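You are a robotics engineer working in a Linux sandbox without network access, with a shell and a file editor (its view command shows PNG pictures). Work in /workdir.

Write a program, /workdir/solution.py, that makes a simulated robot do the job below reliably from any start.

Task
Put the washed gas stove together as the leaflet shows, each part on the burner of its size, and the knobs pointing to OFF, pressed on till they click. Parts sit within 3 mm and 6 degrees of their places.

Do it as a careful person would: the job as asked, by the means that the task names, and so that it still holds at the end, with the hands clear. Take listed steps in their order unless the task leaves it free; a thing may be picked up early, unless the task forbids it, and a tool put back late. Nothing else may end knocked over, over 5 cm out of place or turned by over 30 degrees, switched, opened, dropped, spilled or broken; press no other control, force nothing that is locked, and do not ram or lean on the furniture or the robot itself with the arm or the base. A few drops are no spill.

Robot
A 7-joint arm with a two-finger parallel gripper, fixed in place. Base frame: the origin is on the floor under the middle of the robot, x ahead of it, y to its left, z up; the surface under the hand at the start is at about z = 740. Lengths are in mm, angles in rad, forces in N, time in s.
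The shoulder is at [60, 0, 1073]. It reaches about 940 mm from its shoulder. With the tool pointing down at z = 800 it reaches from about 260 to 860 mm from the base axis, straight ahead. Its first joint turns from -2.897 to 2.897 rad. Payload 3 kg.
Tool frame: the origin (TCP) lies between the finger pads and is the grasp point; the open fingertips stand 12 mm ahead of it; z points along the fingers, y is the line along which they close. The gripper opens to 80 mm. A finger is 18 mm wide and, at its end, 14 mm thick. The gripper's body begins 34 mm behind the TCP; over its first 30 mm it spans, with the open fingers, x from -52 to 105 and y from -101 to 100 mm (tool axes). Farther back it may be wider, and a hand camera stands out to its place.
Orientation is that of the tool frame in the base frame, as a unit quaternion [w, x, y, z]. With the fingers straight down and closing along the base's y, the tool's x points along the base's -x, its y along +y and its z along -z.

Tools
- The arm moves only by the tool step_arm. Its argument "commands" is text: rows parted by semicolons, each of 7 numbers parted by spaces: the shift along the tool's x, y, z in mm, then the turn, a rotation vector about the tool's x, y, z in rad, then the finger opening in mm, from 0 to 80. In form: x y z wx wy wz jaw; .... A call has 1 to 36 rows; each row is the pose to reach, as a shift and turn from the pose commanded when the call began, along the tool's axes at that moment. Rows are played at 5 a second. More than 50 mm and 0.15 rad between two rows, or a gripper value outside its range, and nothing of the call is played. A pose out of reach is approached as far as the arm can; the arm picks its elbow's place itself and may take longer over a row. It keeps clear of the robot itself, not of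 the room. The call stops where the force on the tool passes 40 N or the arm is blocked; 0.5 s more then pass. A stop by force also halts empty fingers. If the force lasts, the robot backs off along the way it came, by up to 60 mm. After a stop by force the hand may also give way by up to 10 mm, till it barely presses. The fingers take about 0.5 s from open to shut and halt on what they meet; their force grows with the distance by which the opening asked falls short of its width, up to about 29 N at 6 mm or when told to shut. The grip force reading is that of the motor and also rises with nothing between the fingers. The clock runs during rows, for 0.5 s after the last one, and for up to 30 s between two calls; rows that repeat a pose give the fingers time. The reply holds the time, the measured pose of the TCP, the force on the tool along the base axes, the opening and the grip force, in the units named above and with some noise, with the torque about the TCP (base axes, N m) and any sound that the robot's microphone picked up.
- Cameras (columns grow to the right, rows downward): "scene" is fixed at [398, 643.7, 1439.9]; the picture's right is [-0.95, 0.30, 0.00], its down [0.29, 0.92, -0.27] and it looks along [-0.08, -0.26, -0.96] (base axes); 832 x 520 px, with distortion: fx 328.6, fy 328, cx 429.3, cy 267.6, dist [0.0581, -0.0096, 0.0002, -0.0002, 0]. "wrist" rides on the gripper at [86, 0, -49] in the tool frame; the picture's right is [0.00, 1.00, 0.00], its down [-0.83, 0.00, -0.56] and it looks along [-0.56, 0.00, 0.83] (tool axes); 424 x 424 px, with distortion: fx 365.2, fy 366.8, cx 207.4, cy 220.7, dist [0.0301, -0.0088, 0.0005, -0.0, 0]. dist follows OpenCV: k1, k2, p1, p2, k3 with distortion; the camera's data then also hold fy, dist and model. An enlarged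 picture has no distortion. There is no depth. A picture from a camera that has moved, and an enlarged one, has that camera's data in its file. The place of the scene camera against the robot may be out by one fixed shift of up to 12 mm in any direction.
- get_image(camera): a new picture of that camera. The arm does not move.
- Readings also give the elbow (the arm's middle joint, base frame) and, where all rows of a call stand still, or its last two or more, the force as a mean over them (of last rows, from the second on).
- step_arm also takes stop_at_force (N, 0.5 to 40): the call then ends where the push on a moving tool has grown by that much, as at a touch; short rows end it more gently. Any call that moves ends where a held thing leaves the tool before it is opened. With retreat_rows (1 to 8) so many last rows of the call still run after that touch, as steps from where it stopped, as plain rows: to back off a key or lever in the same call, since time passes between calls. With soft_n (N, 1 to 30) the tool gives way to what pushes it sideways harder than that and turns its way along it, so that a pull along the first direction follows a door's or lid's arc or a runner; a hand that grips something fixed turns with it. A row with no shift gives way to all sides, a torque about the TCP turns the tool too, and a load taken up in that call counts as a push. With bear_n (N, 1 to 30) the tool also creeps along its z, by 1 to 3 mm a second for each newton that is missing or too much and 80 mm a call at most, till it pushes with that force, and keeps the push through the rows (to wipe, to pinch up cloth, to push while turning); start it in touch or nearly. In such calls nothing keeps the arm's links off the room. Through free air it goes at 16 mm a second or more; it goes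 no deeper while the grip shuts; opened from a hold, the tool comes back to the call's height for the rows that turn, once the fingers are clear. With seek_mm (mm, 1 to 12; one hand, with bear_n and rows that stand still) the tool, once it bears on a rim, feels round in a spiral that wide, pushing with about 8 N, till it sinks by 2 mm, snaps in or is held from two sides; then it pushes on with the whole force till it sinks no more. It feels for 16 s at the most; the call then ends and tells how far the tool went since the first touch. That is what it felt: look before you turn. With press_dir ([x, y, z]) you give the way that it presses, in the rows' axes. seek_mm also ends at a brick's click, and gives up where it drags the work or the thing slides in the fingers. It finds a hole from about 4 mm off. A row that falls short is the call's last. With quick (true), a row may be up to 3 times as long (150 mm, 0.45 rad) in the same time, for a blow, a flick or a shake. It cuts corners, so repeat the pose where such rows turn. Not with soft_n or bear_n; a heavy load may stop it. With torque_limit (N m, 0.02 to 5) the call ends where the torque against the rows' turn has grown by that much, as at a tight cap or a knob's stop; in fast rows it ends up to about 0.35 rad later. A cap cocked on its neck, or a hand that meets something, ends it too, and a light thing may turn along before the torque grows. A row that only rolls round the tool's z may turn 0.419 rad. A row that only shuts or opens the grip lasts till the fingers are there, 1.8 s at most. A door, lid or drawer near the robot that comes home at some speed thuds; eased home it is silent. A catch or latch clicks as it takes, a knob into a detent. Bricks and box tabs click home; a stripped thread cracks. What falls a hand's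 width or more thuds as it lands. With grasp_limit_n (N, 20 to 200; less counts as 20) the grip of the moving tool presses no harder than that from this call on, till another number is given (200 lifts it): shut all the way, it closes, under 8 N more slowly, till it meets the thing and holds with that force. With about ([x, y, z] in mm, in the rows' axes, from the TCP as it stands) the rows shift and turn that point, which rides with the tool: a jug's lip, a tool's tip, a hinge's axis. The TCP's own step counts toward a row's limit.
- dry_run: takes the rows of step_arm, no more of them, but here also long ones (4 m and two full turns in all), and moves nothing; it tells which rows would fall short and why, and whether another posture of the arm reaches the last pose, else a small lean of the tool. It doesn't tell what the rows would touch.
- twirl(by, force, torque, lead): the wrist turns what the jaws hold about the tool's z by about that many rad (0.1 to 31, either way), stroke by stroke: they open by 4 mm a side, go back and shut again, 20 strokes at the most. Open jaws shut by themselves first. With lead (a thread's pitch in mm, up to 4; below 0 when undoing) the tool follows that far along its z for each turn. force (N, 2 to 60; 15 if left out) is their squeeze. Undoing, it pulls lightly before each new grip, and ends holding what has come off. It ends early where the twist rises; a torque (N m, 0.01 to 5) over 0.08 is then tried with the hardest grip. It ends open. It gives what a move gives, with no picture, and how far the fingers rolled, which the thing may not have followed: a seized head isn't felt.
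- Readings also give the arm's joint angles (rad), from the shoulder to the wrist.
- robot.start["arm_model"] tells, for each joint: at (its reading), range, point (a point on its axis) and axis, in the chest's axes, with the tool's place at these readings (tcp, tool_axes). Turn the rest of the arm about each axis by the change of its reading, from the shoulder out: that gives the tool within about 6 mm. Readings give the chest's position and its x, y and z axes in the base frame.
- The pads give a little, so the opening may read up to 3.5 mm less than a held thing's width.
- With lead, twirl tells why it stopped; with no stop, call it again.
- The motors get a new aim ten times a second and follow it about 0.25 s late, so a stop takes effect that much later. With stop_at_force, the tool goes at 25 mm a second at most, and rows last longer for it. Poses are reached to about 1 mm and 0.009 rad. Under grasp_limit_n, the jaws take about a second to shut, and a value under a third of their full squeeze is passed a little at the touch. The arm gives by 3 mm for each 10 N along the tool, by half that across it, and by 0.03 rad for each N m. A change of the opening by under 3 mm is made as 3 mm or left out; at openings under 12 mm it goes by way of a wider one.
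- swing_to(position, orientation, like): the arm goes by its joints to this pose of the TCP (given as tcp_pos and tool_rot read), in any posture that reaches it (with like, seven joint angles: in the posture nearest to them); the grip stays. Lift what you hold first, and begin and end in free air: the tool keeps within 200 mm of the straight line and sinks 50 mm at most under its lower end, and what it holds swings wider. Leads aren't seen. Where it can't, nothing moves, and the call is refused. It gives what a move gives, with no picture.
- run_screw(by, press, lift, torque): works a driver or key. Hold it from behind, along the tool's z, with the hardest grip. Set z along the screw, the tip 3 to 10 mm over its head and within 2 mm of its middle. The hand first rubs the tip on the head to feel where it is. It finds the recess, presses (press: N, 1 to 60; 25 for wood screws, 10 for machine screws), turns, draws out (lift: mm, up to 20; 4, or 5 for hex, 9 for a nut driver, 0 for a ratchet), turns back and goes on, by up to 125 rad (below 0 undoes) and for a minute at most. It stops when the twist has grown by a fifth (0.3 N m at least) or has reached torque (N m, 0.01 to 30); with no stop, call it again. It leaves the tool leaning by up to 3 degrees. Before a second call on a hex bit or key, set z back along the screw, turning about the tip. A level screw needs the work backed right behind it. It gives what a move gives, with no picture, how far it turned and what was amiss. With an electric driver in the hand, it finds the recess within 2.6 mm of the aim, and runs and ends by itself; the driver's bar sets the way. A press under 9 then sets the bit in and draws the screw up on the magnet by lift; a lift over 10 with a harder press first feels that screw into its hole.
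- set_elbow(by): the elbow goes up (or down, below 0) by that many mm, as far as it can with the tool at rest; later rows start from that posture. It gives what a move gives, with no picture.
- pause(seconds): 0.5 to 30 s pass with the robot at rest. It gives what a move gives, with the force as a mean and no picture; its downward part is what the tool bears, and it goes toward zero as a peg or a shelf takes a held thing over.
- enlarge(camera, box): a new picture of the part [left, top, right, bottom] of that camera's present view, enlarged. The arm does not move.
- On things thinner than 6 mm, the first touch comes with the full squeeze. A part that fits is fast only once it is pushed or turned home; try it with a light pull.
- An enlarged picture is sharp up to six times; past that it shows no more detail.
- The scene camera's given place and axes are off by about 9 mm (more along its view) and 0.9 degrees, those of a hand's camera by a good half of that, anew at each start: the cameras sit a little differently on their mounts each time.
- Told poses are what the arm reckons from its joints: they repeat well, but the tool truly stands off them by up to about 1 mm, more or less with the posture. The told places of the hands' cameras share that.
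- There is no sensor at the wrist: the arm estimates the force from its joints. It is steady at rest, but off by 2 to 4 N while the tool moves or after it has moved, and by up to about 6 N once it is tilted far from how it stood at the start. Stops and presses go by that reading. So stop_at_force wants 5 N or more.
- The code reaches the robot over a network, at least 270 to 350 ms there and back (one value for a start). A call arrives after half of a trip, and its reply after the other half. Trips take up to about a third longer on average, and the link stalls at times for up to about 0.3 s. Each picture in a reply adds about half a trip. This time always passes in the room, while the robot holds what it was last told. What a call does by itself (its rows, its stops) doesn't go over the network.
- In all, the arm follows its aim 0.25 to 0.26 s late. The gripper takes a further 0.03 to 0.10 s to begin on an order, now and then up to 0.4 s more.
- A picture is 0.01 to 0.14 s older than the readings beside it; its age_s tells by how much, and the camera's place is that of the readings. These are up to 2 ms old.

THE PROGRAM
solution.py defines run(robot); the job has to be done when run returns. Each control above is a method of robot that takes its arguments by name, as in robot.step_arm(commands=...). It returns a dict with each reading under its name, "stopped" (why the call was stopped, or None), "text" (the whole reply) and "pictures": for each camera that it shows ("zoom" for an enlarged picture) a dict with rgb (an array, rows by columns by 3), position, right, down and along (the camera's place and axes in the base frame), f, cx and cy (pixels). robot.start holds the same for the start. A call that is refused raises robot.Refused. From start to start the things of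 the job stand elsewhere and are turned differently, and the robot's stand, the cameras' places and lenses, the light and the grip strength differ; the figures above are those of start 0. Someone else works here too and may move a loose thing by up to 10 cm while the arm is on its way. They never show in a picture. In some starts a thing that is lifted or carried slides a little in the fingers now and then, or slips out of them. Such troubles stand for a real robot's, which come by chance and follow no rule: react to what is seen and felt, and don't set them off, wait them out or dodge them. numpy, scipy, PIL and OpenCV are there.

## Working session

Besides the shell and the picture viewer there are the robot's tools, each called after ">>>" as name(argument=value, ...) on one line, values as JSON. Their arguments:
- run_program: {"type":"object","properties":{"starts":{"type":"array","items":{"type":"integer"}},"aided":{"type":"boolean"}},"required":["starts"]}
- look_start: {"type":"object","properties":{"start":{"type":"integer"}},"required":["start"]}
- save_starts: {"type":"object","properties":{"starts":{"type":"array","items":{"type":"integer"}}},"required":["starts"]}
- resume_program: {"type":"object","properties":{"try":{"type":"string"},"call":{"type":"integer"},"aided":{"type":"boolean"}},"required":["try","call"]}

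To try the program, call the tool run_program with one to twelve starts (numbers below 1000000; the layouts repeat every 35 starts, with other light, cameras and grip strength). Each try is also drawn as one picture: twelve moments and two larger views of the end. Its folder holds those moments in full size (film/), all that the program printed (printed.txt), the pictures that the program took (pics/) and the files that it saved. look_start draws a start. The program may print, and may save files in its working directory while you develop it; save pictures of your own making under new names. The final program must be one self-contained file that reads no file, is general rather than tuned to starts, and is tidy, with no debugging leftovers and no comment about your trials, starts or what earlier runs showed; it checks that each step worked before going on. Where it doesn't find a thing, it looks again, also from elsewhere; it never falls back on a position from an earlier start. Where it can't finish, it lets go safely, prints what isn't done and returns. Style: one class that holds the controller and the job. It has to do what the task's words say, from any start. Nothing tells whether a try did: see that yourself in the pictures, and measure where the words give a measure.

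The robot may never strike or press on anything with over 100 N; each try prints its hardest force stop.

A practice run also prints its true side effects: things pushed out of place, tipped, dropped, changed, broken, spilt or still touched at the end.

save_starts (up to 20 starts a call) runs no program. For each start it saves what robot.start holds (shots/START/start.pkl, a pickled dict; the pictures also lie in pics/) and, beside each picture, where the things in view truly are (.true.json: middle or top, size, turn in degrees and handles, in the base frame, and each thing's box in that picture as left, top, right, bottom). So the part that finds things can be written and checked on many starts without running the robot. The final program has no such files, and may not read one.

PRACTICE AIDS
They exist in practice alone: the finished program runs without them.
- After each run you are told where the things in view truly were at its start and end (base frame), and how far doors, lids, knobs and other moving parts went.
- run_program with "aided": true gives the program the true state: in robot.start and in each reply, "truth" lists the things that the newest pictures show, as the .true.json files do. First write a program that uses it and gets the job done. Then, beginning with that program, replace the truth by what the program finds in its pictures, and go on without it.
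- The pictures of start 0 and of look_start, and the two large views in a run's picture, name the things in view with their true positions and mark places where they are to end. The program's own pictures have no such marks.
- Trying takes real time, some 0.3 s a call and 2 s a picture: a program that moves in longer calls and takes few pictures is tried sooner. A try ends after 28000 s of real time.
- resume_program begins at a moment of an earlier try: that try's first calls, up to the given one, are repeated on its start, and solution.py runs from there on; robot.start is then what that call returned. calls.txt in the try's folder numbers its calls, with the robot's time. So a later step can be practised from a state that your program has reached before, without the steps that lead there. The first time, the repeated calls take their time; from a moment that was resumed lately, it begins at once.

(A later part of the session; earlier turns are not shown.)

View /workdir/tmp/a.png

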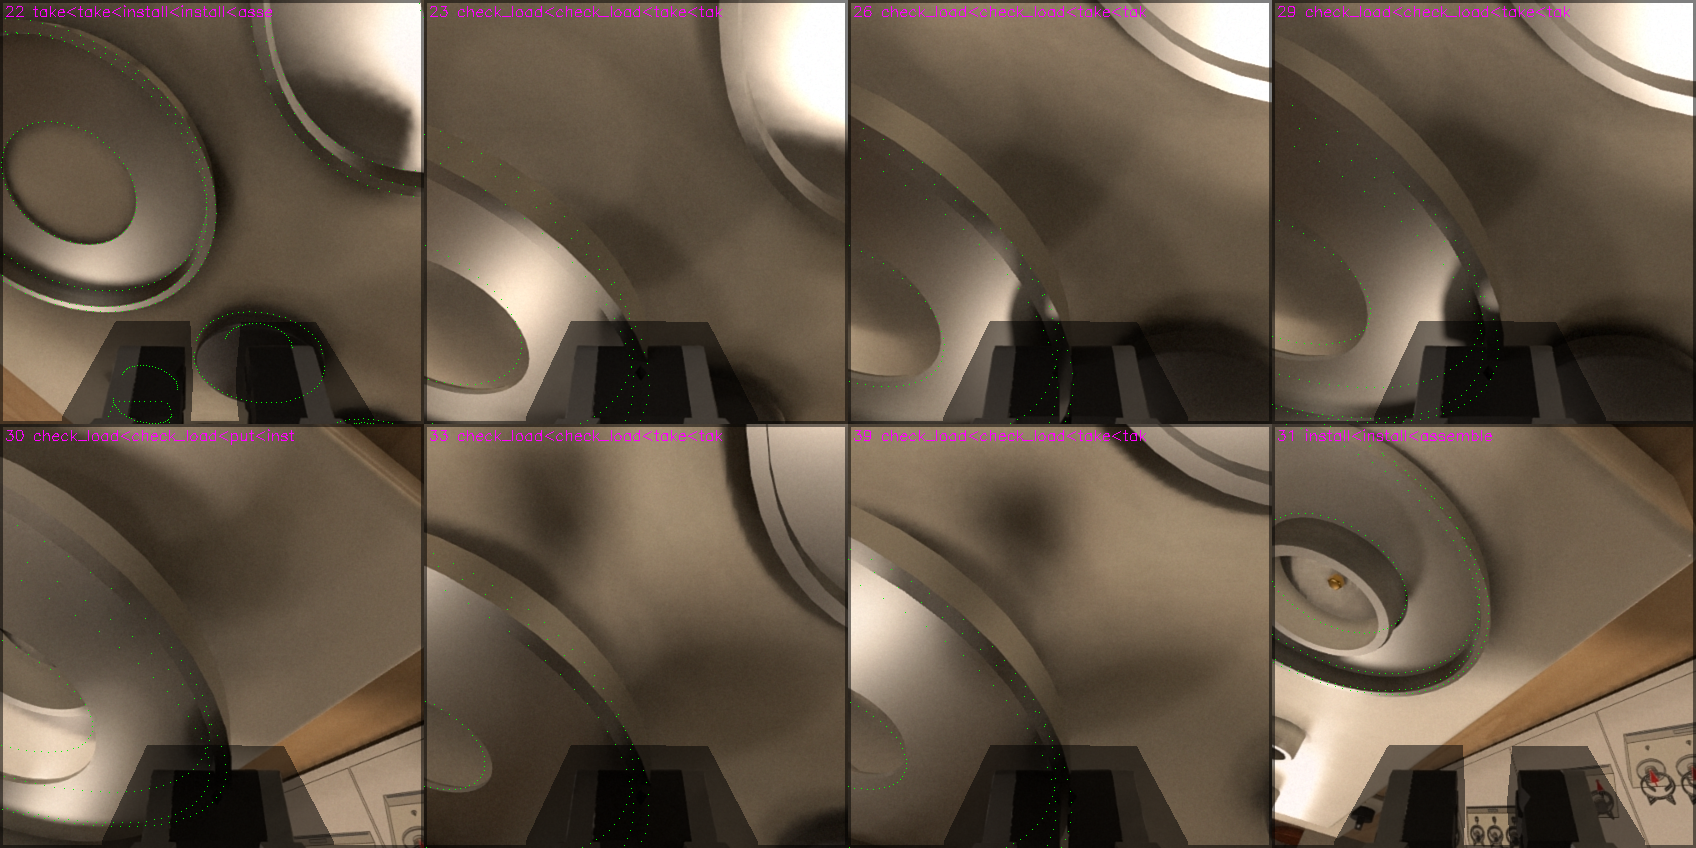

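```bash
cd /workdir && ls && wc -l src/* && cat build.sh && cat src/head.py && cat src/c_motion.py
```

```text
build.sh
pics
runs
shots
solution.py
src
start0
tmp
  175 src/c_find.py
  279 src/c_job.py
  222 src/c_motion.py
  173 src/c_shapes.py
  174 src/c_stove.py
   14 src/c_tmp.py
   99 src/debug.py
   89 src/head.py
 1225 total
#!/bin/bash
# build.sh [debug|final] [out]
cd /workdir; out=${2:-solution.py}
files="src/head.py src/c_motion.py src/c_stove.py src/c_shapes.py"
[ -f src/c_find.py ] && files="$files src/c_find.py"
if [ -f src/c_job.py ]; then files="$files src/c_job.py"; else files="$files src/c_tmp.py"; fi
[ "$1" = final ] || files="$files src/debug.py"
cat $files > $out
"""Puts the washed gas stove together: dishes, crowns, caps, pan supports, then the knobs.

Everything is found with the wrist camera, which is first calibrated on the red flame marks of
the stove. Parts are located by fitting their shapes to the edges in the pictures: where they
lie, in the fingers, and once more on their seats. Grips and paths are checked against a height
map of the surroundings and against the reach of the arm.

Poses are 4 x 4 matrices in the base frame, lengths in mm. The stove's frame has its origin on
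the top plate under the middle burner, x to the right and y to the back. A part's frame has its
origin under the middle of the part and z up; a knob points along its y.
"""
from itertools import cycle, product
from types import SimpleNamespace

import cv2
import numpy as np
from scipy.ndimage import maximum_filter
from scipy.optimize import least_squares
from scipy.spatial.transform import Rotation

COUNTER_Z = 740.0
STOVE_HEIGHT = 66.0
BOARD_HEIGHT = 8.0
BURNERS = {"large": -170.0, "small": 0.0, "medium": 170.0}
SOCKET_RADIUS = {"large": 28.0, "small": 18.0, "medium": 23.0}
STEM_Y = -130.0
FLAME_MARKS = np.array([[x + dx, y, 0.5] for x in BURNERS.values()
                        for dx, y in ((-29.5, -131.0), (-21.0, -155.8))])
SHOULDER = np.array([60.0, 0.0, 1073.0])
DOWN = np.diag([-1.0, 1.0, -1.0, 1.0])
MAP_CORNER, MAP_CELL, MAP_SIZE = np.array([-500.0, -1100.0]), 2.0, (1150, 900)
MARGINS = ((15, 0.0), (10, 0.6), (6, 2.0), (4, 5.0), (2, 12.0))
OUTLINE, CREASE, GROOVE, PAINT = 1, 2, 3, 4
KINDS = ("drip dish", "burner crown", "burner cap", "pan support", "knob")
SIZED = KINDS[:3]
MIDDLE = dict(zip(KINDS, (6.0, 13.0, 9.0, 10.0, 13.0)))
SEAT_LEVEL = dict(zip(KINDS, (0.0, 10.0, 24.0, 0.0, 3.0)))
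ENGAGEMENT = dict(zip(KINDS, (18.0, 8.0, 6.0, 12.0, 12.0)))
GOOD_FIT = 0.6
STAND_OFF = 70.0
DEG = np.pi / 180


def shift(x=0.0, y=0.0, z=0.0):
    pose = np.eye(4)
    pose[:3, 3] = x, y, z
    return pose


def turn(x=0.0, y=0.0, z=0.0):
    pose = np.eye(4)
    pose[:3, :3] = cv2.Rodrigues(np.array([x, y, z], float))[0]
    return pose


def nudge(change):
    return shift(*change[:3]) @ turn(*change[3:6])


def difference(start, end):
    """The shift and rotation vector that lead from one pose to the other, in the first's axes."""
    step = np.linalg.inv(start) @ end
    return np.r_[step[:3, 3], Rotation.from_matrix(step[:3, :3]).as_rotvec()]


def apply(pose, points):
    return np.asarray(points, float) @ pose[:3, :3].T + pose[:3, 3]


def unit(vectors):
    return vectors / (np.linalg.norm(vectors, axis=-1, keepdims=True) + 1e-12)


def wrap(angle):
    return (angle + np.pi) % (2 * np.pi) - np.pi


def block(xs, ys, zs):
    return np.array(list(product(xs, ys, zs)), float)


def circle(radius, z, angles):
    return np.c_[radius * np.cos(angles), radius * np.sin(angles), np.full(len(angles), z)]


class Unfinished(Exception):
    """A step of the job could not be done."""


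class StoveAssembler:
    """Holds the controller and the job."""

    def __init__(self, robot):
        self.robot = robot
        self.note(robot.start)
        self.aim = self.tool.copy()
        self.jaw = float(np.clip(self.width, 0, 80))
        self.mount = np.linalg.inv(self.tool) @ self.told_camera(robot.start["pictures"]["wrist"])
        self.camera_error = np.zeros(6)
        self.stove = None
        self.leaflet = None
        self.leaflet_half_width = 270
        self.parts = [SimpleNamespace(kind=kind, size=size if kind in SIZED else None, pose=None, burner=None,
                                      in_hand=None) for kind in KINDS for size in BURNERS]
        self.held = None
        self.shapes = {}
        self.hand_clouds = {}

    # ------------------------------------------------------------------ moving

    def note(self, reply):
        w, x, y, z = reply["tool_rot"]
        self.tool = shift(*reply["tcp_pos"])
        self.tool[:3, :3] = Rotation.from_quat([x, y, z, w]).as_matrix()
        self.width = reply["width"]
        self.force = np.array(reply["ft_force"])
        self.reply = reply

    def play(self, poses, pressing=False, **options):
        """Moves through the poses, one to a row; tells whether the last one was reached."""
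        for first in range(0, len(poses), 36):
            rows = poses[first:first + 36]
            commands = "; ".join(" ".join(f"{v:.4f}" for v in (*difference(self.aim, pose), self.jaw))
                                 for pose in rows)
            self.note(self.robot.step_arm(commands=commands, **options))
            if self.reply["stopped"] or "out of reach" in self.reply["text"]:
                self.aim = self.tool.copy()
                return False
            # The robot keeps its own commanded pose; this copy is drawn gently to the readings.
            far = np.linalg.norm(rows[-1][:3, 3] - self.aim[:3, 3]) > 100
            gain = 0.0 if pressing else 0.6 if far else 0.2
            self.aim = rows[-1] @ nudge(gain * difference(rows[-1], self.tool))
        return True

    @staticmethod
    def heading(pose):
        """Splits a tool pose into the yaw that the last joint can take and the remaining lean."""
        azimuth = np.arctan2(pose[1, 3], pose[0, 3] - SHOULDER[0])
        yaw = np.arctan2(-pose[1, 0] - pose[0, 1], pose[1, 1] - pose[0, 0])
        yaw = azimuth + 0.78 + wrap(yaw - azimuth - 0.78)
        return yaw, difference(turn(z=yaw) @ DOWN, pose)[3:]

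    def line(self, start, end, step=30.0, eased=True, swing=0.11):
        """Poses along a straight line, at most a step apart, that keeps away from the shoulder."""
        (yaw0, lean0), (yaw1, lean1) = self.heading(start), self.heading(end)
        track = np.linspace(start[:3, 3], end[:3, 3], 41)
        away = track[:, :2] - SHOULDER[:2]
        radii = np.linalg.norm(away, axis=1, keepdims=True)
        track[:, :2] += unit(away) * np.maximum(0.0, min(380.0, *radii[[0, -1], 0]) - radii)
        lengths = np.r_[0, np.cumsum(np.linalg.norm(np.diff(track, axis=0), axis=1) + 1e-9)]
        span = max(lengths[-1] / step, (abs(yaw1 - yaw0) + np.linalg.norm(lean1 - lean0)) / swing)
        speeds = np.ones(int(span) + (3 if eased else 1))
        if eased:
            speeds[[0, 1, -2, -1]] = 0.3, 0.7, 0.7, 0.3
        return [shift(*(np.interp(s * lengths[-1], lengths, axis) for axis in track.T))
                @ turn(z=(1 - s) * yaw0 + s * yaw1) @ DOWN @ turn(*((1 - s) * lean0 + s * lean1))
                for s in np.cumsum(speeds) / speeds.sum()]

    def glide(self, goal, step=30.0, **options):
        return self.play(self.line(self.aim, goal, step, step > 5) + [goal], **options)

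    def route(self, start, goal, cloud, ground):
        """Up, across and down, no higher than the hand and its load need to clear everything.
        Where the direct way strains the arm, the hand stands upright on the way."""
        middle = self.line(start, goal, np.inf, swing=np.inf)[1]
        upright = shift(*middle[:3, 3]) @ turn(z=self.heading(middle)[0]) @ DOWN
        routes = []
        for stops in ([start, goal], [start, upright, goal]):
            level = -np.inf
            for pose in [start] + [p for a, b in zip(stops, stops[1:]) for p in self.line(a, b, 15.0)]:
                points = apply(pose, cloud)
                level = max(level, pose[2, 3] + np.max(self.height_at(ground, points) - points[:, 2]) + 14)
            corners = [start, *(shift(z=max(0.0, level - pose[2, 3])) @ pose for pose in stops), goal]
            poses = [pose for a, b in zip(corners, corners[1:]) if np.abs(a - b).max() > 1e-3
                     for pose in self.line(a, b, 28.0 if self.held else 42.0)] + [goal]
            routes.append((np.isinf(self.strain(np.array(poses))).sum(), poses))
            if not routes[-1][0]:
                break
        return min(routes, key=lambda route: route[0])

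    def travel(self, goal):
        """Goes to a pose over everything in the way; tells whether it got there with its load."""
        cloud = np.vstack(self.hand_cloud(max(self.width, self.jaw)))
        if self.held:
            cloud = np.vstack([cloud, apply(self.held.in_hand, self.shape(self.held).corners)])
        ground = self.height_maps(self.held)[0]
        for _ in range(3):
            self.play(self.route(self.aim, goal, cloud, ground)[1])
            if self.reply["elbow"][2] < SHOULDER[2] + 20:
                self.note(self.robot.set_elbow(by=150))
            if self.reply["stopped"]:
                return False
            if np.all(np.abs(difference(self.tool, goal)) < np.repeat([3, 0.04], 3)):
                return True
        return False

    def grip(self, opening):
        self.jaw = float(opening)
        self.play([self.aim] * 3, pressing=True)

    # ------------------------------------------------------------------ reach and clearance

    @staticmethod
    def strain(poses):
        """How near each tool pose takes the arm to its limits; infinite beyond them."""
        along, facing = poses[:, :3, 2], -poses[:, :3, 0]
        flange = poses[:, :3, 3] - 207 * along - SHOULDER
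        forearm = unit(flange * [1, 1, 0]) - [0, 0, 0.5]
        for _ in range(4):
            offset = unit(forearm - along * np.sum(forearm * along, 1, keepdims=True))
            wrist = flange - 88 * offset
            span = np.linalg.norm(wrist, axis=1)
            slope = (np.arcsin(wrist[:, 2] / span) - 0.2116
                     - np.arccos(np.clip((span ** 2 + 47624) / (785.6 * span), -1, 1)))[:, None]
            outward = unit(wrist * [1, 1, 0])
            forearm = outward * np.cos(slope) + [0, 0, 1] * np.sin(slope)
        under = outward * np.sin(slope) - [0, 0, 1] * np.cos(slope)
        twist = np.arctan2(np.abs(np.sum(np.cross(forearm, under) * along, 1)), np.sum(under * along, 1))
        bend = np.arccos(np.clip(np.sum(forearm * along, 1), -1, 1))
        roll = np.arctan2(np.sum(np.cross(offset, facing) * along, 1), np.sum(offset * facing, 1))
        slack = np.array([(709 - span) / 25, (span - 213) / 30, (bend - 0.22) / 0.3, (2.7 - bend) / 0.4,
                          (1.3 - twist) / 0.6, (2.72 - np.abs(wrap(roll + 0.785))) / 0.4,
                          (1085 - poses[:, 2, 3]) / 5])
        return np.where(slack.min(0) < 0, np.inf, 3 * np.sum(np.clip(1 - slack, 0, 1) ** 2, 0))

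    @staticmethod
    def finger_blocks(opening):
        half = opening / 2
        return [np.vstack([block((-10, 10), (side * half, side * (half + thick)), [z])
                           for z, thick in ((12, 14), (-34, 26))]) for side in (-1, 1)]

    def hand_cloud(self, opening):
        """Points on the fingers, and on the rest of the hand, in the tool's frame."""
        def skin(corners, spacing):
            edges = corners[[1, 2, 4]] - corners[0]
            counts = np.ceil(np.linalg.norm(edges, axis=1) / spacing).astype(int) + 1
            grid = block(*(np.linspace(0, 1, n) for n in counts[::-1]))
            grid = grid[((grid == 0) | (grid == 1)).any(1)]
            weights = np.prod(np.where(block(*[(0, 1)] * 3)[None], grid[:, None], 1 - grid[:, None]), 2)
            return weights @ corners

        opening = round(opening)
        if opening not in self.hand_clouds:
            body = [skin(block(*box), spacing) for *box, spacing in (
                ((-20, 20), (-102, 102), (-34, -55), 7), ((-28, 28), (-102, 102), (-55, -105), 12),
                ((-53, -20), (-18, 18), (-48, -88), 8), ((74, 106), (-18, 18), (-43, -85), 8),
                ((20, 76), (-16, 16), (-62, -100), 10))]
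            body += [circle(radius, z, np.arange(0, 360, 15) * DEG)
                     for radius, z in ((50, -110), (60, -140), (65, -180), (80, -220), (90, -270))]
            self.hand_clouds[opening] = (np.vstack([skin(c, 5) for c in self.finger_blocks(opening)]),
                                         np.vstack(body))
        return self.hand_clouds[opening]

    def fixtures(self):
        """Convex blocks for the stove, the leaflet and the fitted back of the counter."""
        if self.stove is None:
            return [block((-500, 1300), (-1100, 1200), [COUNTER_Z + 160])]
        blocks = [block((-262, 262), (-172, 102), [0]), block((195, 215), (100, 122), [-25]),
                  block((-900, 900), (480, 900), [500]), block((470, 900), (275, 480), [220])]
        for size, x in BURNERS.items():
            blocks += [circle(radius, z, np.arange(0, 360, 20) * DEG) + [x, y, 0]
                       for radius, y, z in ((SOCKET_RADIUS[size], 0, 18), (3, STEM_Y, 15))]
        sides = -self.leaflet_half_width, self.leaflet_half_width
        return ([apply(self.stove, corners) for corners in blocks]
                + [apply(self.leaflet, block(sides, (y, 240), [min(2.1 * (y + 6), 280)])) for y in range(0, 138, 6)])

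    def height_maps(self, without=None):
        """The top of everything but one part, widened by each of the margins."""
        blocks = self.fixtures() + [apply(part.pose, piece) for part in self.parts
                                    if part is not without and part.pose is not None
                                    for piece in self.shape(part).pieces]
        heights = np.full(MAP_SIZE, self.board_level(), np.float32)
        for corners in sorted(blocks, key=lambda corners: corners[:, 2].max()):
            self.fill(heights, (corners[:, :2] - MAP_CORNER) / MAP_CELL, corners[:, 2].max())
        sizes = (2 * int(margin / MAP_CELL) + 1 for margin, _ in MARGINS)
        return [cv2.dilate(heights, cv2.getStructuringElement(cv2.MORPH_ELLIPSE, (n, n))) for n in sizes]

    def board_level(self):
        return BOARD_HEIGHT + (COUNTER_Z if self.stove is None else self.stove[2, 3] - STOVE_HEIGHT)

    @staticmethod
    def fill(canvas, corners, value):
        hull = cv2.convexHull(np.rint(np.clip(corners, -4000, 4000) * 16).astype(np.int32))
        cv2.fillConvexPoly(canvas, hull, float(value), shift=4)

    @staticmethod
    def height_at(heights, points):
        cell = np.rint((points[..., :2] - MAP_CORNER) / MAP_CELL).astype(int)
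        return heights[cell[..., 1].clip(0, MAP_SIZE[0] - 1), cell[..., 0].clip(0, MAP_SIZE[1] - 1)]

    def crowding(self, pose, opening, maps):
        """How near the hand comes to other things on its way down to a pose."""
        fingers, body = (apply(pose, points) for points in self.hand_cloud(opening))
        for heights, (margin, cost) in zip(maps, MARGINS):
            if (np.all(fingers[:, 2] > self.height_at(heights, fingers) - 0.3)
                    and np.all(body[:, 2] > self.height_at(heights, body) + 1.5 + 0.6 * margin)):
                return cost
        return np.inf

    def cheapest(self, poses, costs, opening, maps):
        """Of tool poses with their own costs, the best one that is in reach and clear of things."""
        costs = np.asarray(costs) + self.strain(np.array(poses))
        best, lowest = None, np.inf
        for i in np.argsort(costs):
            if costs[i] >= lowest:
                break
            cost = costs[i] + self.crowding(poses[i], opening, maps)
            if cost < lowest:
                best, lowest = i, cost
        return best, lowest
```

```bash
cd /workdir && cat src/c_stove.py src/c_shapes.py
```

```text
    # ------------------------------------------------------------------ the camera

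    @staticmethod
    def told_camera(picture):
        pose = shift(*picture["position"])
        axes = np.array([picture["right"], picture["down"], picture["along"]]).T
        pose[:3, :3] = Rotation.from_matrix(axes).as_matrix()
        return pose

    def camera(self, view):
        return view.told @ nudge(self.camera_error)

    @staticmethod
    def project(view, camera, points):
        """Array coordinates (column, row) of points in a picture."""
        local = (points - camera[:3, 3]) @ camera[:3, :3]
        x, y = np.moveaxis(local[..., :2] / np.maximum(local[..., 2:], 1.0), -1, 0)
        k1, k2, p1, p2 = view.dist[:4]
        r2 = np.minimum(x * x + y * y, 2.0)
        scale = 1 + k1 * r2 + k2 * r2 * r2
        bent = np.stack([x * scale + 2 * p1 * x * y + p2 * (r2 + 2 * x * x),
                         y * scale + 2 * p2 * x * y + p1 * (r2 + 2 * y * y)], -1)
        return bent * view.focal + view.centre

    def cast(self, view, pixels, z):
        """Where the rays of pixels meet the level z."""
        matrix = np.array([[view.focal[0], 0, view.centre[0]], [0, view.focal[1], view.centre[1]], [0, 0, 1]])
        flat = cv2.undistortPoints(np.array(pixels, float).reshape(-1, 1, 2), matrix, view.dist)[:, 0]
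        camera = self.camera(view)
        rays = np.c_[flat, np.ones(len(flat))] @ camera[:3, :3].T
        return camera[:3, 3] + rays * (z - camera[2, 3]) / np.minimum(rays[:, 2:], -0.05)

    def look(self):
        return self.view_of(self.robot.get_image(camera="wrist")["pictures"]["wrist"])

    def view_of(self, picture):
        view = SimpleNamespace(
            rgb=picture["rgb"], told=self.told_camera(picture), dist=np.array(picture["dist"], float),
            focal=np.array([picture["f"], picture["fy"]]), centre=np.array([picture["cx"], picture["cy"]]) - 0.5,
            smooth=cv2.GaussianBlur(picture["rgb"].astype(np.float32) + 12, (0, 0), 0.7))
        hidden = np.zeros(view.rgb.shape[:2], np.uint8)
        for corners in self.finger_blocks(self.width):
            self.fill(hidden, self.project(view, self.mount @ nudge(self.camera_error), corners), 1)
        view.free = cv2.dilate(hidden, np.ones((13, 13), np.uint8)) == 0
        view.free[[0, 1, 2, -3, -2, -1]] = view.free[:, [0, 1, 2, -3, -2, -1]] = False
        return view

    def look_at(self, target, distance, tilt=20, yaw=0):
        """Takes a picture of a point from as near as may be to the wanted distance, tilt from the
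        vertical and yaw against the arm's own direction (degrees)."""
        azimuth = np.arctan2(target[1], target[0] - SHOULDER[0])
        options = list(product(range(-90, 181, 15), (5, 12, 20, 27, 34, 42, 50), (1.0, 0.87, 0.75, 1.2)))
        back = np.linalg.inv(self.mount)
        poses = [shift(*target) @ turn(z=azimuth + a * DEG) @ DOWN @ turn(y=-t * DEG)
                 @ turn(z=np.pi / 2) @ shift(z=-distance * d) @ back for a, t, d in options]
        costs = [((a - yaw) / 30) ** 2 + ((t - tilt) / 12) ** 2 + ((d - 1) / 0.13) ** 2 for a, t, d in options]
        best, _ = self.cheapest(poses, costs, 80, self.height_maps(self.held)[:1])
        if best is not None:
            self.travel(poses[best])
        return self.look()

    # ------------------------------------------------------------------ the stove

    @staticmethod
    def red_spots(view):
        """The middles of small red marks on an even ground."""
        colour = view.rgb.astype(np.float32) + 4
        ground = cv2.medianBlur(view.rgb, 31).astype(np.float32) + 4
        gain = np.log(colour / ground)
        red, yellow = gain[..., 0] - gain[..., 1], gain[..., 1] - gain[..., 2]
        count, labels, boxes, _ = cv2.connectedComponentsWithStats((red > 0.2).astype(np.uint8))
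        spots = []
        for label in range(1, count):
            x, y, w, h, area = boxes[label]
            window = np.s_[max(y - 4, 0):y + h + 4, max(x - 4, 0):x + w + 4]
            blob = labels[window] == label
            if (not 5 <= area <= 900 or not view.free[window].all() or red[window][blob].max() < 0.35
                    or yellow[window][blob].mean() > 0.7 * red[window][blob].mean()):
                continue
            inside = cv2.dilate(blob.astype(np.uint8), np.ones((5, 5), np.uint8)) > 0
            rows, columns = np.mgrid[window]
            basis, green = np.dstack([np.ones(blob.shape), columns - x, rows - y]), colour[window][..., 1]
            plane = basis @ np.linalg.lstsq(basis[~inside], green[~inside], rcond=None)[0]
            ink = np.clip(1 - green / plane, 0, None) * inside
            if np.std((green - plane)[~inside]) < 0.07 * plane.mean() and ink.sum() > 1:
                spots.append([np.sum(ink * columns) / ink.sum(), np.sum(ink * rows) / ink.sum()])
        return np.array(spots).reshape(-1, 2)

    def spots_on_plate(self, view):
        pixels = self.red_spots(view)
        level = self.board_level() - BOARD_HEIGHT + STOVE_HEIGHT
        return pixels, self.cast(view, pixels, level) if len(pixels) else np.zeros((0, 3))

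    @staticmethod
    def stove_among(spots):
        """The pose of a stove that faces the robot and has five of its marks on the spots."""
        best, highest = None, 0.0
        for a, b in product(spots, repeat=2):
            for i, j in ((0, 2), (2, 4), (0, 4)):
                if abs(np.linalg.norm(b - a) / (FLAME_MARKS[j, 0] - FLAME_MARKS[i, 0]) - 1) > 0.1:
                    continue
                pose = (shift(*(a + b) / 2) @ turn(z=np.arctan2(b[1] - a[1], b[0] - a[0]))
                        @ shift(*-(FLAME_MARKS[i] + FLAME_MARKS[j]) / 2))
                gaps = np.linalg.norm(apply(pose, FLAME_MARKS)[:, None] - spots, axis=2).min(1)
                score = np.sum(np.clip(1 - (gaps / 25) ** 2, 0, None))
                if np.sum(gaps < 14) >= 5 and pose[:2, 1] @ pose[:2, 3] > 0 and score > highest:
                    best, highest = pose, score
        return best

    def find_stove(self):
        spots = np.zeros((0, 3))
        for radius, azimuth in product((400, 520), (15, 42, -12, -39, 69, -66, 96)):
            target = SHOULDER + [radius * np.cos(azimuth * DEG), radius * np.sin(azimuth * DEG), 0]
            target[2] = COUNTER_Z + STOVE_HEIGHT
            spots = np.vstack([spots, self.spots_on_plate(self.look_at(target, 330, 20))[1]])
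            found = self.stove_among(spots)
            if found is not None:
                self.stove = found
                if self.leaflet is None:
                    self.leaflet = found @ shift(0, 125, -STOVE_HEIGHT)
                return
        raise Unfinished("the stove was not found")

    def match_marks(self, view, reach):
        """Pairs the marks with spots in a picture, allowing for a common shift up to the reach."""
        pixels, spots = self.spots_on_plate(view)
        offsets = spots[None] - apply(self.stove, FLAME_MARKS)[:, None]
        best = []
        for offset in sorted(offsets.reshape(-1, 3), key=np.linalg.norm):
            if np.linalg.norm(offset) < reach:
                gaps = np.linalg.norm(offsets - offset, axis=2)
                allowed = 4 + 0.06 * np.linalg.norm(spots - spots[gaps.min(0).argmin()], axis=1)
                pairs = [(mark, pixels[spot]) for mark, spot in np.argwhere(gaps < allowed)]
                if len(pairs) > max(len(best), 1):
                    best = pairs
        return SimpleNamespace(view=view, marks=[mark for mark, _ in best],
                               pixels=np.array([pixel for _, pixel in best])) if best else None

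    def adjust(self, sightings, with_camera):
        """Fits the stove's pose, and the camera's place on the hand, to sightings of the marks."""
        def unpack(x):
            return self.stove @ nudge([*x[:3], 0, 0, x[3]]), x[4:] if with_camera else self.camera_error

        def misfit(x):
            stove, error = unpack(x)
            marks = apply(stove, FLAME_MARKS)
            gaps = [self.project(s.view, s.view.told @ nudge(error), marks[s.marks]) - s.pixels for s in sightings]
            priors = error * 0.3 / np.repeat([8, 0.01], 3) if with_camera else x[2:3] * 10
            return np.r_[np.vstack(gaps).ravel(), priors]

        start = np.r_[np.zeros(4), self.camera_error if with_camera else []]
        for loss, scale in (("soft_l1", 2.0), ("cauchy", 0.6)):
            fit = least_squares(misfit, start, loss=loss, f_scale=scale, x_scale="jac")
            start = fit.x
        self.stove, self.camera_error = unpack(start)
        return np.median(np.abs(fit.fun))

    def calibrate(self):
        """Views the marks from many sides, till they agree on one stove and one camera."""
        sightings = []
        stations = ((-25, 320, 15, 0), (-110, 230, 34, -75), (60, 230, 20, -40), (60, 200, 40, 20),
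                    (-110, 200, 12, 30), (-25, 280, 34, 90), (-25, 150, 34, 90), (60, 260, 30, 170),
                    (-110, 260, 42, 120), (-195, 130, 34, 0), (145, 130, 34, 0),
                    (-25, 280, 25, 50), (-110, 250, 25, -30), (60, 250, 25, 120), (-25, 200, 25, -60))
        for number, (x, distance, tilt, yaw) in enumerate(stations):
            view = self.look_at(apply(self.stove, [x, -140, 0]), distance, tilt, yaw)
            sighting = self.match_marks(view, 45)
            if sighting:
                sightings.append(sighting)
                spread = self.adjust(sightings, True)
                if number >= 10 and len(sightings) >= 9 and spread < 0.5:
                    return
        raise Unfinished("the camera could not be calibrated on the stove's marks")

    # ------------------------------------------------------------------ shapes of the parts

    def shape(self, part):
        """A part as convex pieces, and as points on its edges. Each point comes with the edge's
        direction, the normals of its two faces, the way out and how the edge shows."""
        if (part.kind, part.size) in self.shapes:
            return self.shapes[part.kind, part.size]
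        pieces, edges = [], []
        up = np.array([0.0, 0.0, 1.0])

        def edge(points, direction, face1, face2, out, style):
            edges.append([np.broadcast_to(a, points.shape) for a in (points, direction, face1, face2, out, style)])

        def rim(radius, z, side, lid, style=OUTLINE, flare=0.0):
            angles = np.linspace(0, 2 * np.pi, int(40 + radius), endpoint=False)
            wall = side * (circle(1, 0, angles) - flare * up)
            edge(circle(radius, z, angles), circle(1, 0, angles + np.pi / 2), wall, lid * up, wall + lid * up, style)

        def ring(inner, outer, low, high, styles=(OUTLINE,) * 4):
            for angles in np.arange(0, 360, 20)[:, None] + [0, 10, 20] if inner else [np.arange(0, 360, 10)]:
                pieces.append(np.vstack([circle(r, z, angles * DEG) for r in (inner, outer) for z in (low, high)]))
            for style, (radius, side), (z, lid) in zip(styles, [(outer, 1)] * 2 + [(inner, -1)] * 2,
                                                       [(high, 1), (low, -1)] * 2):
                if radius and style:
                    rim(radius, z, side, lid, style)

        def bar(*spans, yaw=0.0, style=OUTLINE):
            pose, spans = turn(z=yaw), np.array(spans, float)
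            pieces.append(apply(pose, block(*spans)))
            for (i, j, k), a, b in product(((0, 1, 2), (1, 2, 0), (2, 0, 1)), (0, 1), (0, 1)):
                count = int((spans[i, 1] - spans[i, 0]) / (1 if style == PAINT else 3.5))
                if count < 2:
                    continue
                points = np.zeros((count, 3))
                points[:, i] = np.linspace(*spans[i], count + 2)[1:-1]
                points[:, j], points[:, k] = spans[j, a], spans[k, b]
                faces = pose[:3, j] * (2 * a - 1), pose[:3, k] * (2 * b - 1)
                if style != PAINT:
                    edge(apply(pose, points), pose[:3, i], *faces, sum(faces), style)
                elif sum(faces)[2] > 0:
                    edge(apply(pose, points), pose[:3, i], up, up, sum(faces) - up, style)

        radius = self.radius(part)
        if part.kind == "drip dish":
            ring(SOCKET_RADIUS[part.size] + 1, 60, 0, 2.5, (None, None, CREASE, None))
            ring(59, radius, 2.5, 12, (CREASE, None, None, None))
            rim(60, 12, -1, 1, CREASE, 0.16)
            rim(58.5, 2.5, -1, 1, GROOVE, 0.16)
        elif part.kind == "burner crown":
            ring(radius - 13, radius, 8, 20, (OUTLINE, OUTLINE, CREASE, None))
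            ring(radius - 13, radius - 10, 0, 8, (None, OUTLINE, None, OUTLINE))
        elif part.kind == "burner cap":
            ring(0, radius, 6, 11.5)
            ring(0, radius - 15, 0, 6, (None, OUTLINE))
            ring(0, radius / 2, 11.5, 14.5, ())
        elif part.kind == "pan support":
            ring(65, radius, 0, 8)
            for yaw in np.arange(45, 360, 90) * DEG:
                bar((65, radius), (-3, 3), (8, 44), yaw=yaw)
                bar((30, radius), (-3, 3), (44, 54), yaw=yaw)
        else:
            ring(0, radius, 0, 15)
            bar((-5.5, 5.5), (-17, 17), (15, 27))
            bar((-1.3, 1.3), (3, 16.6), (27, 27), style=PAINT)
        points, directions, faces1, faces2, outs, styles = (np.vstack(column) for column in zip(*edges))
        self.shapes[part.kind, part.size] = SimpleNamespace(
            pieces=pieces, corners=np.vstack(pieces), cuts=np.cumsum([len(piece) for piece in pieces])[:-1],
            points=points, directions=directions, faces=(faces1, faces2), outs=outs, styles=styles[:, 0])
        return self.shapes[part.kind, part.size]

    @staticmethod
    def radius(part):
        if part.kind in ("burner crown", "burner cap"):
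            return SOCKET_RADIUS[part.size] + (4 if part.kind == "burner crown" else 5)
        return {"drip dish": 63.5, "pan support": 73.0, "knob": 18.0}[part.kind]

    # ------------------------------------------------------------------ fitting shapes to pictures

    def mask(self, view, part, pose, above=-np.inf):
        """The pixels that a part covers with those of its pieces that reach above a level."""
        shape, covered = self.shape(part), np.zeros(view.free.shape, np.uint8)
        corners = apply(pose, shape.corners)
        pixels = self.project(view, self.camera(view), corners)
        for piece, heights in zip(np.split(pixels, shape.cuts), np.split(corners[:, 2], shape.cuts)):
            if heights.max() > above:
                self.fill(covered, piece, 1)
        return covered > 0

    def clear_of_others(self, view, part, pose):
        """The pixels in which neither the fingers nor a higher part stand before this one."""
        covered = np.zeros(view.free.shape, bool)
        top = apply(pose, self.shape(part).corners)[:, 2].max()
        for other in self.parts:
            if other is not part and other.pose is not None and np.linalg.norm((other.pose - pose)[:3, 3]) < 200:
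                covered |= self.mask(view, other, other.pose, top + 4)
        return view.free & (cv2.dilate(covered.astype(np.uint8), np.ones((5, 5), np.uint8)) == 0)

    def edge_profiles(self, view, free, part, pose, reach):
        """For each edge point in sight, the edges found across it within the reach (mm)."""
        shape, camera = self.shape(part), np.linalg.inv(pose) @ self.camera(view)
        sight = camera[:3, 3] - shape.points
        shown = sum(np.sum(face * sight, 1) > 0 for face in shape.faces)
        pixels, ahead, out = (self.project(view, camera, shape.points + 0.2 * step)
                              for step in (0, shape.directions, shape.outs))
        normals = unit(ahead - pixels) @ [[0, 1], [-1, 0]]
        normals *= np.sign(np.sum(normals * (out - pixels), 1, keepdims=True))

        def test(flags, offset):
            column, row = np.rint(pixels + offset * normals).astype(int).clip(0, len(flags) - 1).T
            return flags[row, column]

        outline = (shown == 1) & ~test(self.mask(view, part, pose), 2.5) & (shape.styles <= CREASE)
        paint = (shape.styles == PAINT) & (shown == 2)
        crease = ((shape.styles == CREASE) & (shown > 0)) | ((shape.styles == GROOVE) & (shown == 2))
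        use = (outline | paint | crease) & test(free, 2) & test(free, -2)
        if use.sum() < 0.15 * np.sum(outline | paint | crease) + 1:
            return None
        points, pixels, normals = shape.points[use], pixels[use], normals[use]
        scale = view.focal[0] / np.linalg.norm(camera[:3, 3])
        half = int(2 * (reach * scale + 2.5))
        offsets = np.arange(-half - 2, half + 3) / 2
        where = (pixels[:, None] + offsets[:, None] * normals[:, None]).astype(np.float32)
        colours = cv2.remap(view.smooth, where, None, cv2.INTER_LINEAR, borderMode=cv2.BORDER_REPLICATE)
        steepness = np.linalg.norm(colours[:, 4:] - colours[:, :-4], axis=2)
        change = np.log(colours[:, 5:-1] / colours[:, 1:-5])
        light, warmth = change.mean(2), change[..., 0] - change[..., 2]
        contrast = (np.abs(light) + np.abs(warmth)) / 0.04
        if part.kind != "drip dish":
            brass = np.maximum(-warmth / 0.07, np.abs(light) / 0.2)
            contrast[outline[use]] = (brass if part.kind == "burner crown" else light / 0.13)[outline[use]]
            contrast[paint[use]] = -light[paint[use]] / 0.13
        before, middle, after = steepness[:, :-2], steepness[:, 1:-1], steepness[:, 2:]
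        peaks = (middle > before) & (middle >= after) & (contrast > 0.4)
        offsets = offsets[3:-3] + peaks * 0.25 * (after - before) / np.maximum(2 * middle - before - after, 1e-6)
        contrast = contrast * peaks
        strength = contrast ** 2 / (1 + contrast ** 2) * np.sqrt(contrast / contrast.max(1, initial=1)[:, None])
        local = (points - camera[:3, 3]) @ camera[:3, :3]
        pull = normals * view.focal / local[:, 2:]
        pull = np.c_[pull, -np.sum(pull * local[:, :2], 1) / local[:, 2]] @ camera[:3, :3].T
        telling = np.hypot(*points[:, :2].T) < 40 if part.kind == "drip dish" else paint[use]
        return SimpleNamespace(offsets=offsets, strength=strength, scale=scale, telling=telling,
                               found=np.minimum(contrast, 1), slopes=np.c_[pull, np.cross(points, pull)],
                               share=use.sum() / np.sum(outline | paint | crease))

    def fit(self, part, guess, views, spread, reach=5.0, frees=None):
        """Draws a guessed pose to the edges in the views. Returns the pose and the share of the
        part's visible edges that were found. The spread is how far each coordinate may be off."""
        frees = frees or [self.clear_of_others(view, part, guess) for view in views]
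        pose, stiffness = guess, 25 / np.array(spread, float) ** 2
        for widths in ((reach, 0.7 * reach, 0.5 * reach), (0.4 * reach, 0.3 * reach, 0.2 * reach), (0.6, 0.4, 0.3)):
            seen = [self.edge_profiles(view, free, part, pose, 1.5 * widths[0]) for view, free in zip(views, frees)]
            seen = [s for s in seen if s]
            if max((s.share for s in seen), default=0) < 0.25:
                return guess, 0.0
            drift, change = difference(guess, pose), np.zeros(6)
            for width in widths:
                normal, right = np.diag(stiffness), -stiffness * drift
                for s in seen:
                    gaps = (s.offsets - (s.slopes @ change)[:, None]) / max(width * s.scale, 0.8)
                    merit = s.strength / (1 + gaps ** 2) ** 1.5
                    chosen = np.arange(len(merit)), merit.argmax(1)
                    weighted = s.slopes.T * merit[chosen] / max(1.0, s.scale / 2) ** 2
                    normal, right = normal + weighted @ s.slopes, right + weighted @ s.offsets[chosen]
                change = np.linalg.solve(normal, right)
            pose = pose @ nudge(change)
        hits = [np.max(s.found * np.exp(-((s.offsets - (s.slopes @ change)[:, None]) / (1.2 + 0.4 * s.scale)) ** 2), 1)
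                for s in seen]
        # The hole of a dish tells its size and the line on a knob its direction, so these count more.
        hits, telling = np.concatenate(hits), np.concatenate([s.telling for s in seen])
        if 5 < telling.sum() < len(telling):
            return pose, 0.65 * hits[~telling].mean() + 0.35 * hits[telling].mean()
        return pose, hits.mean()
```

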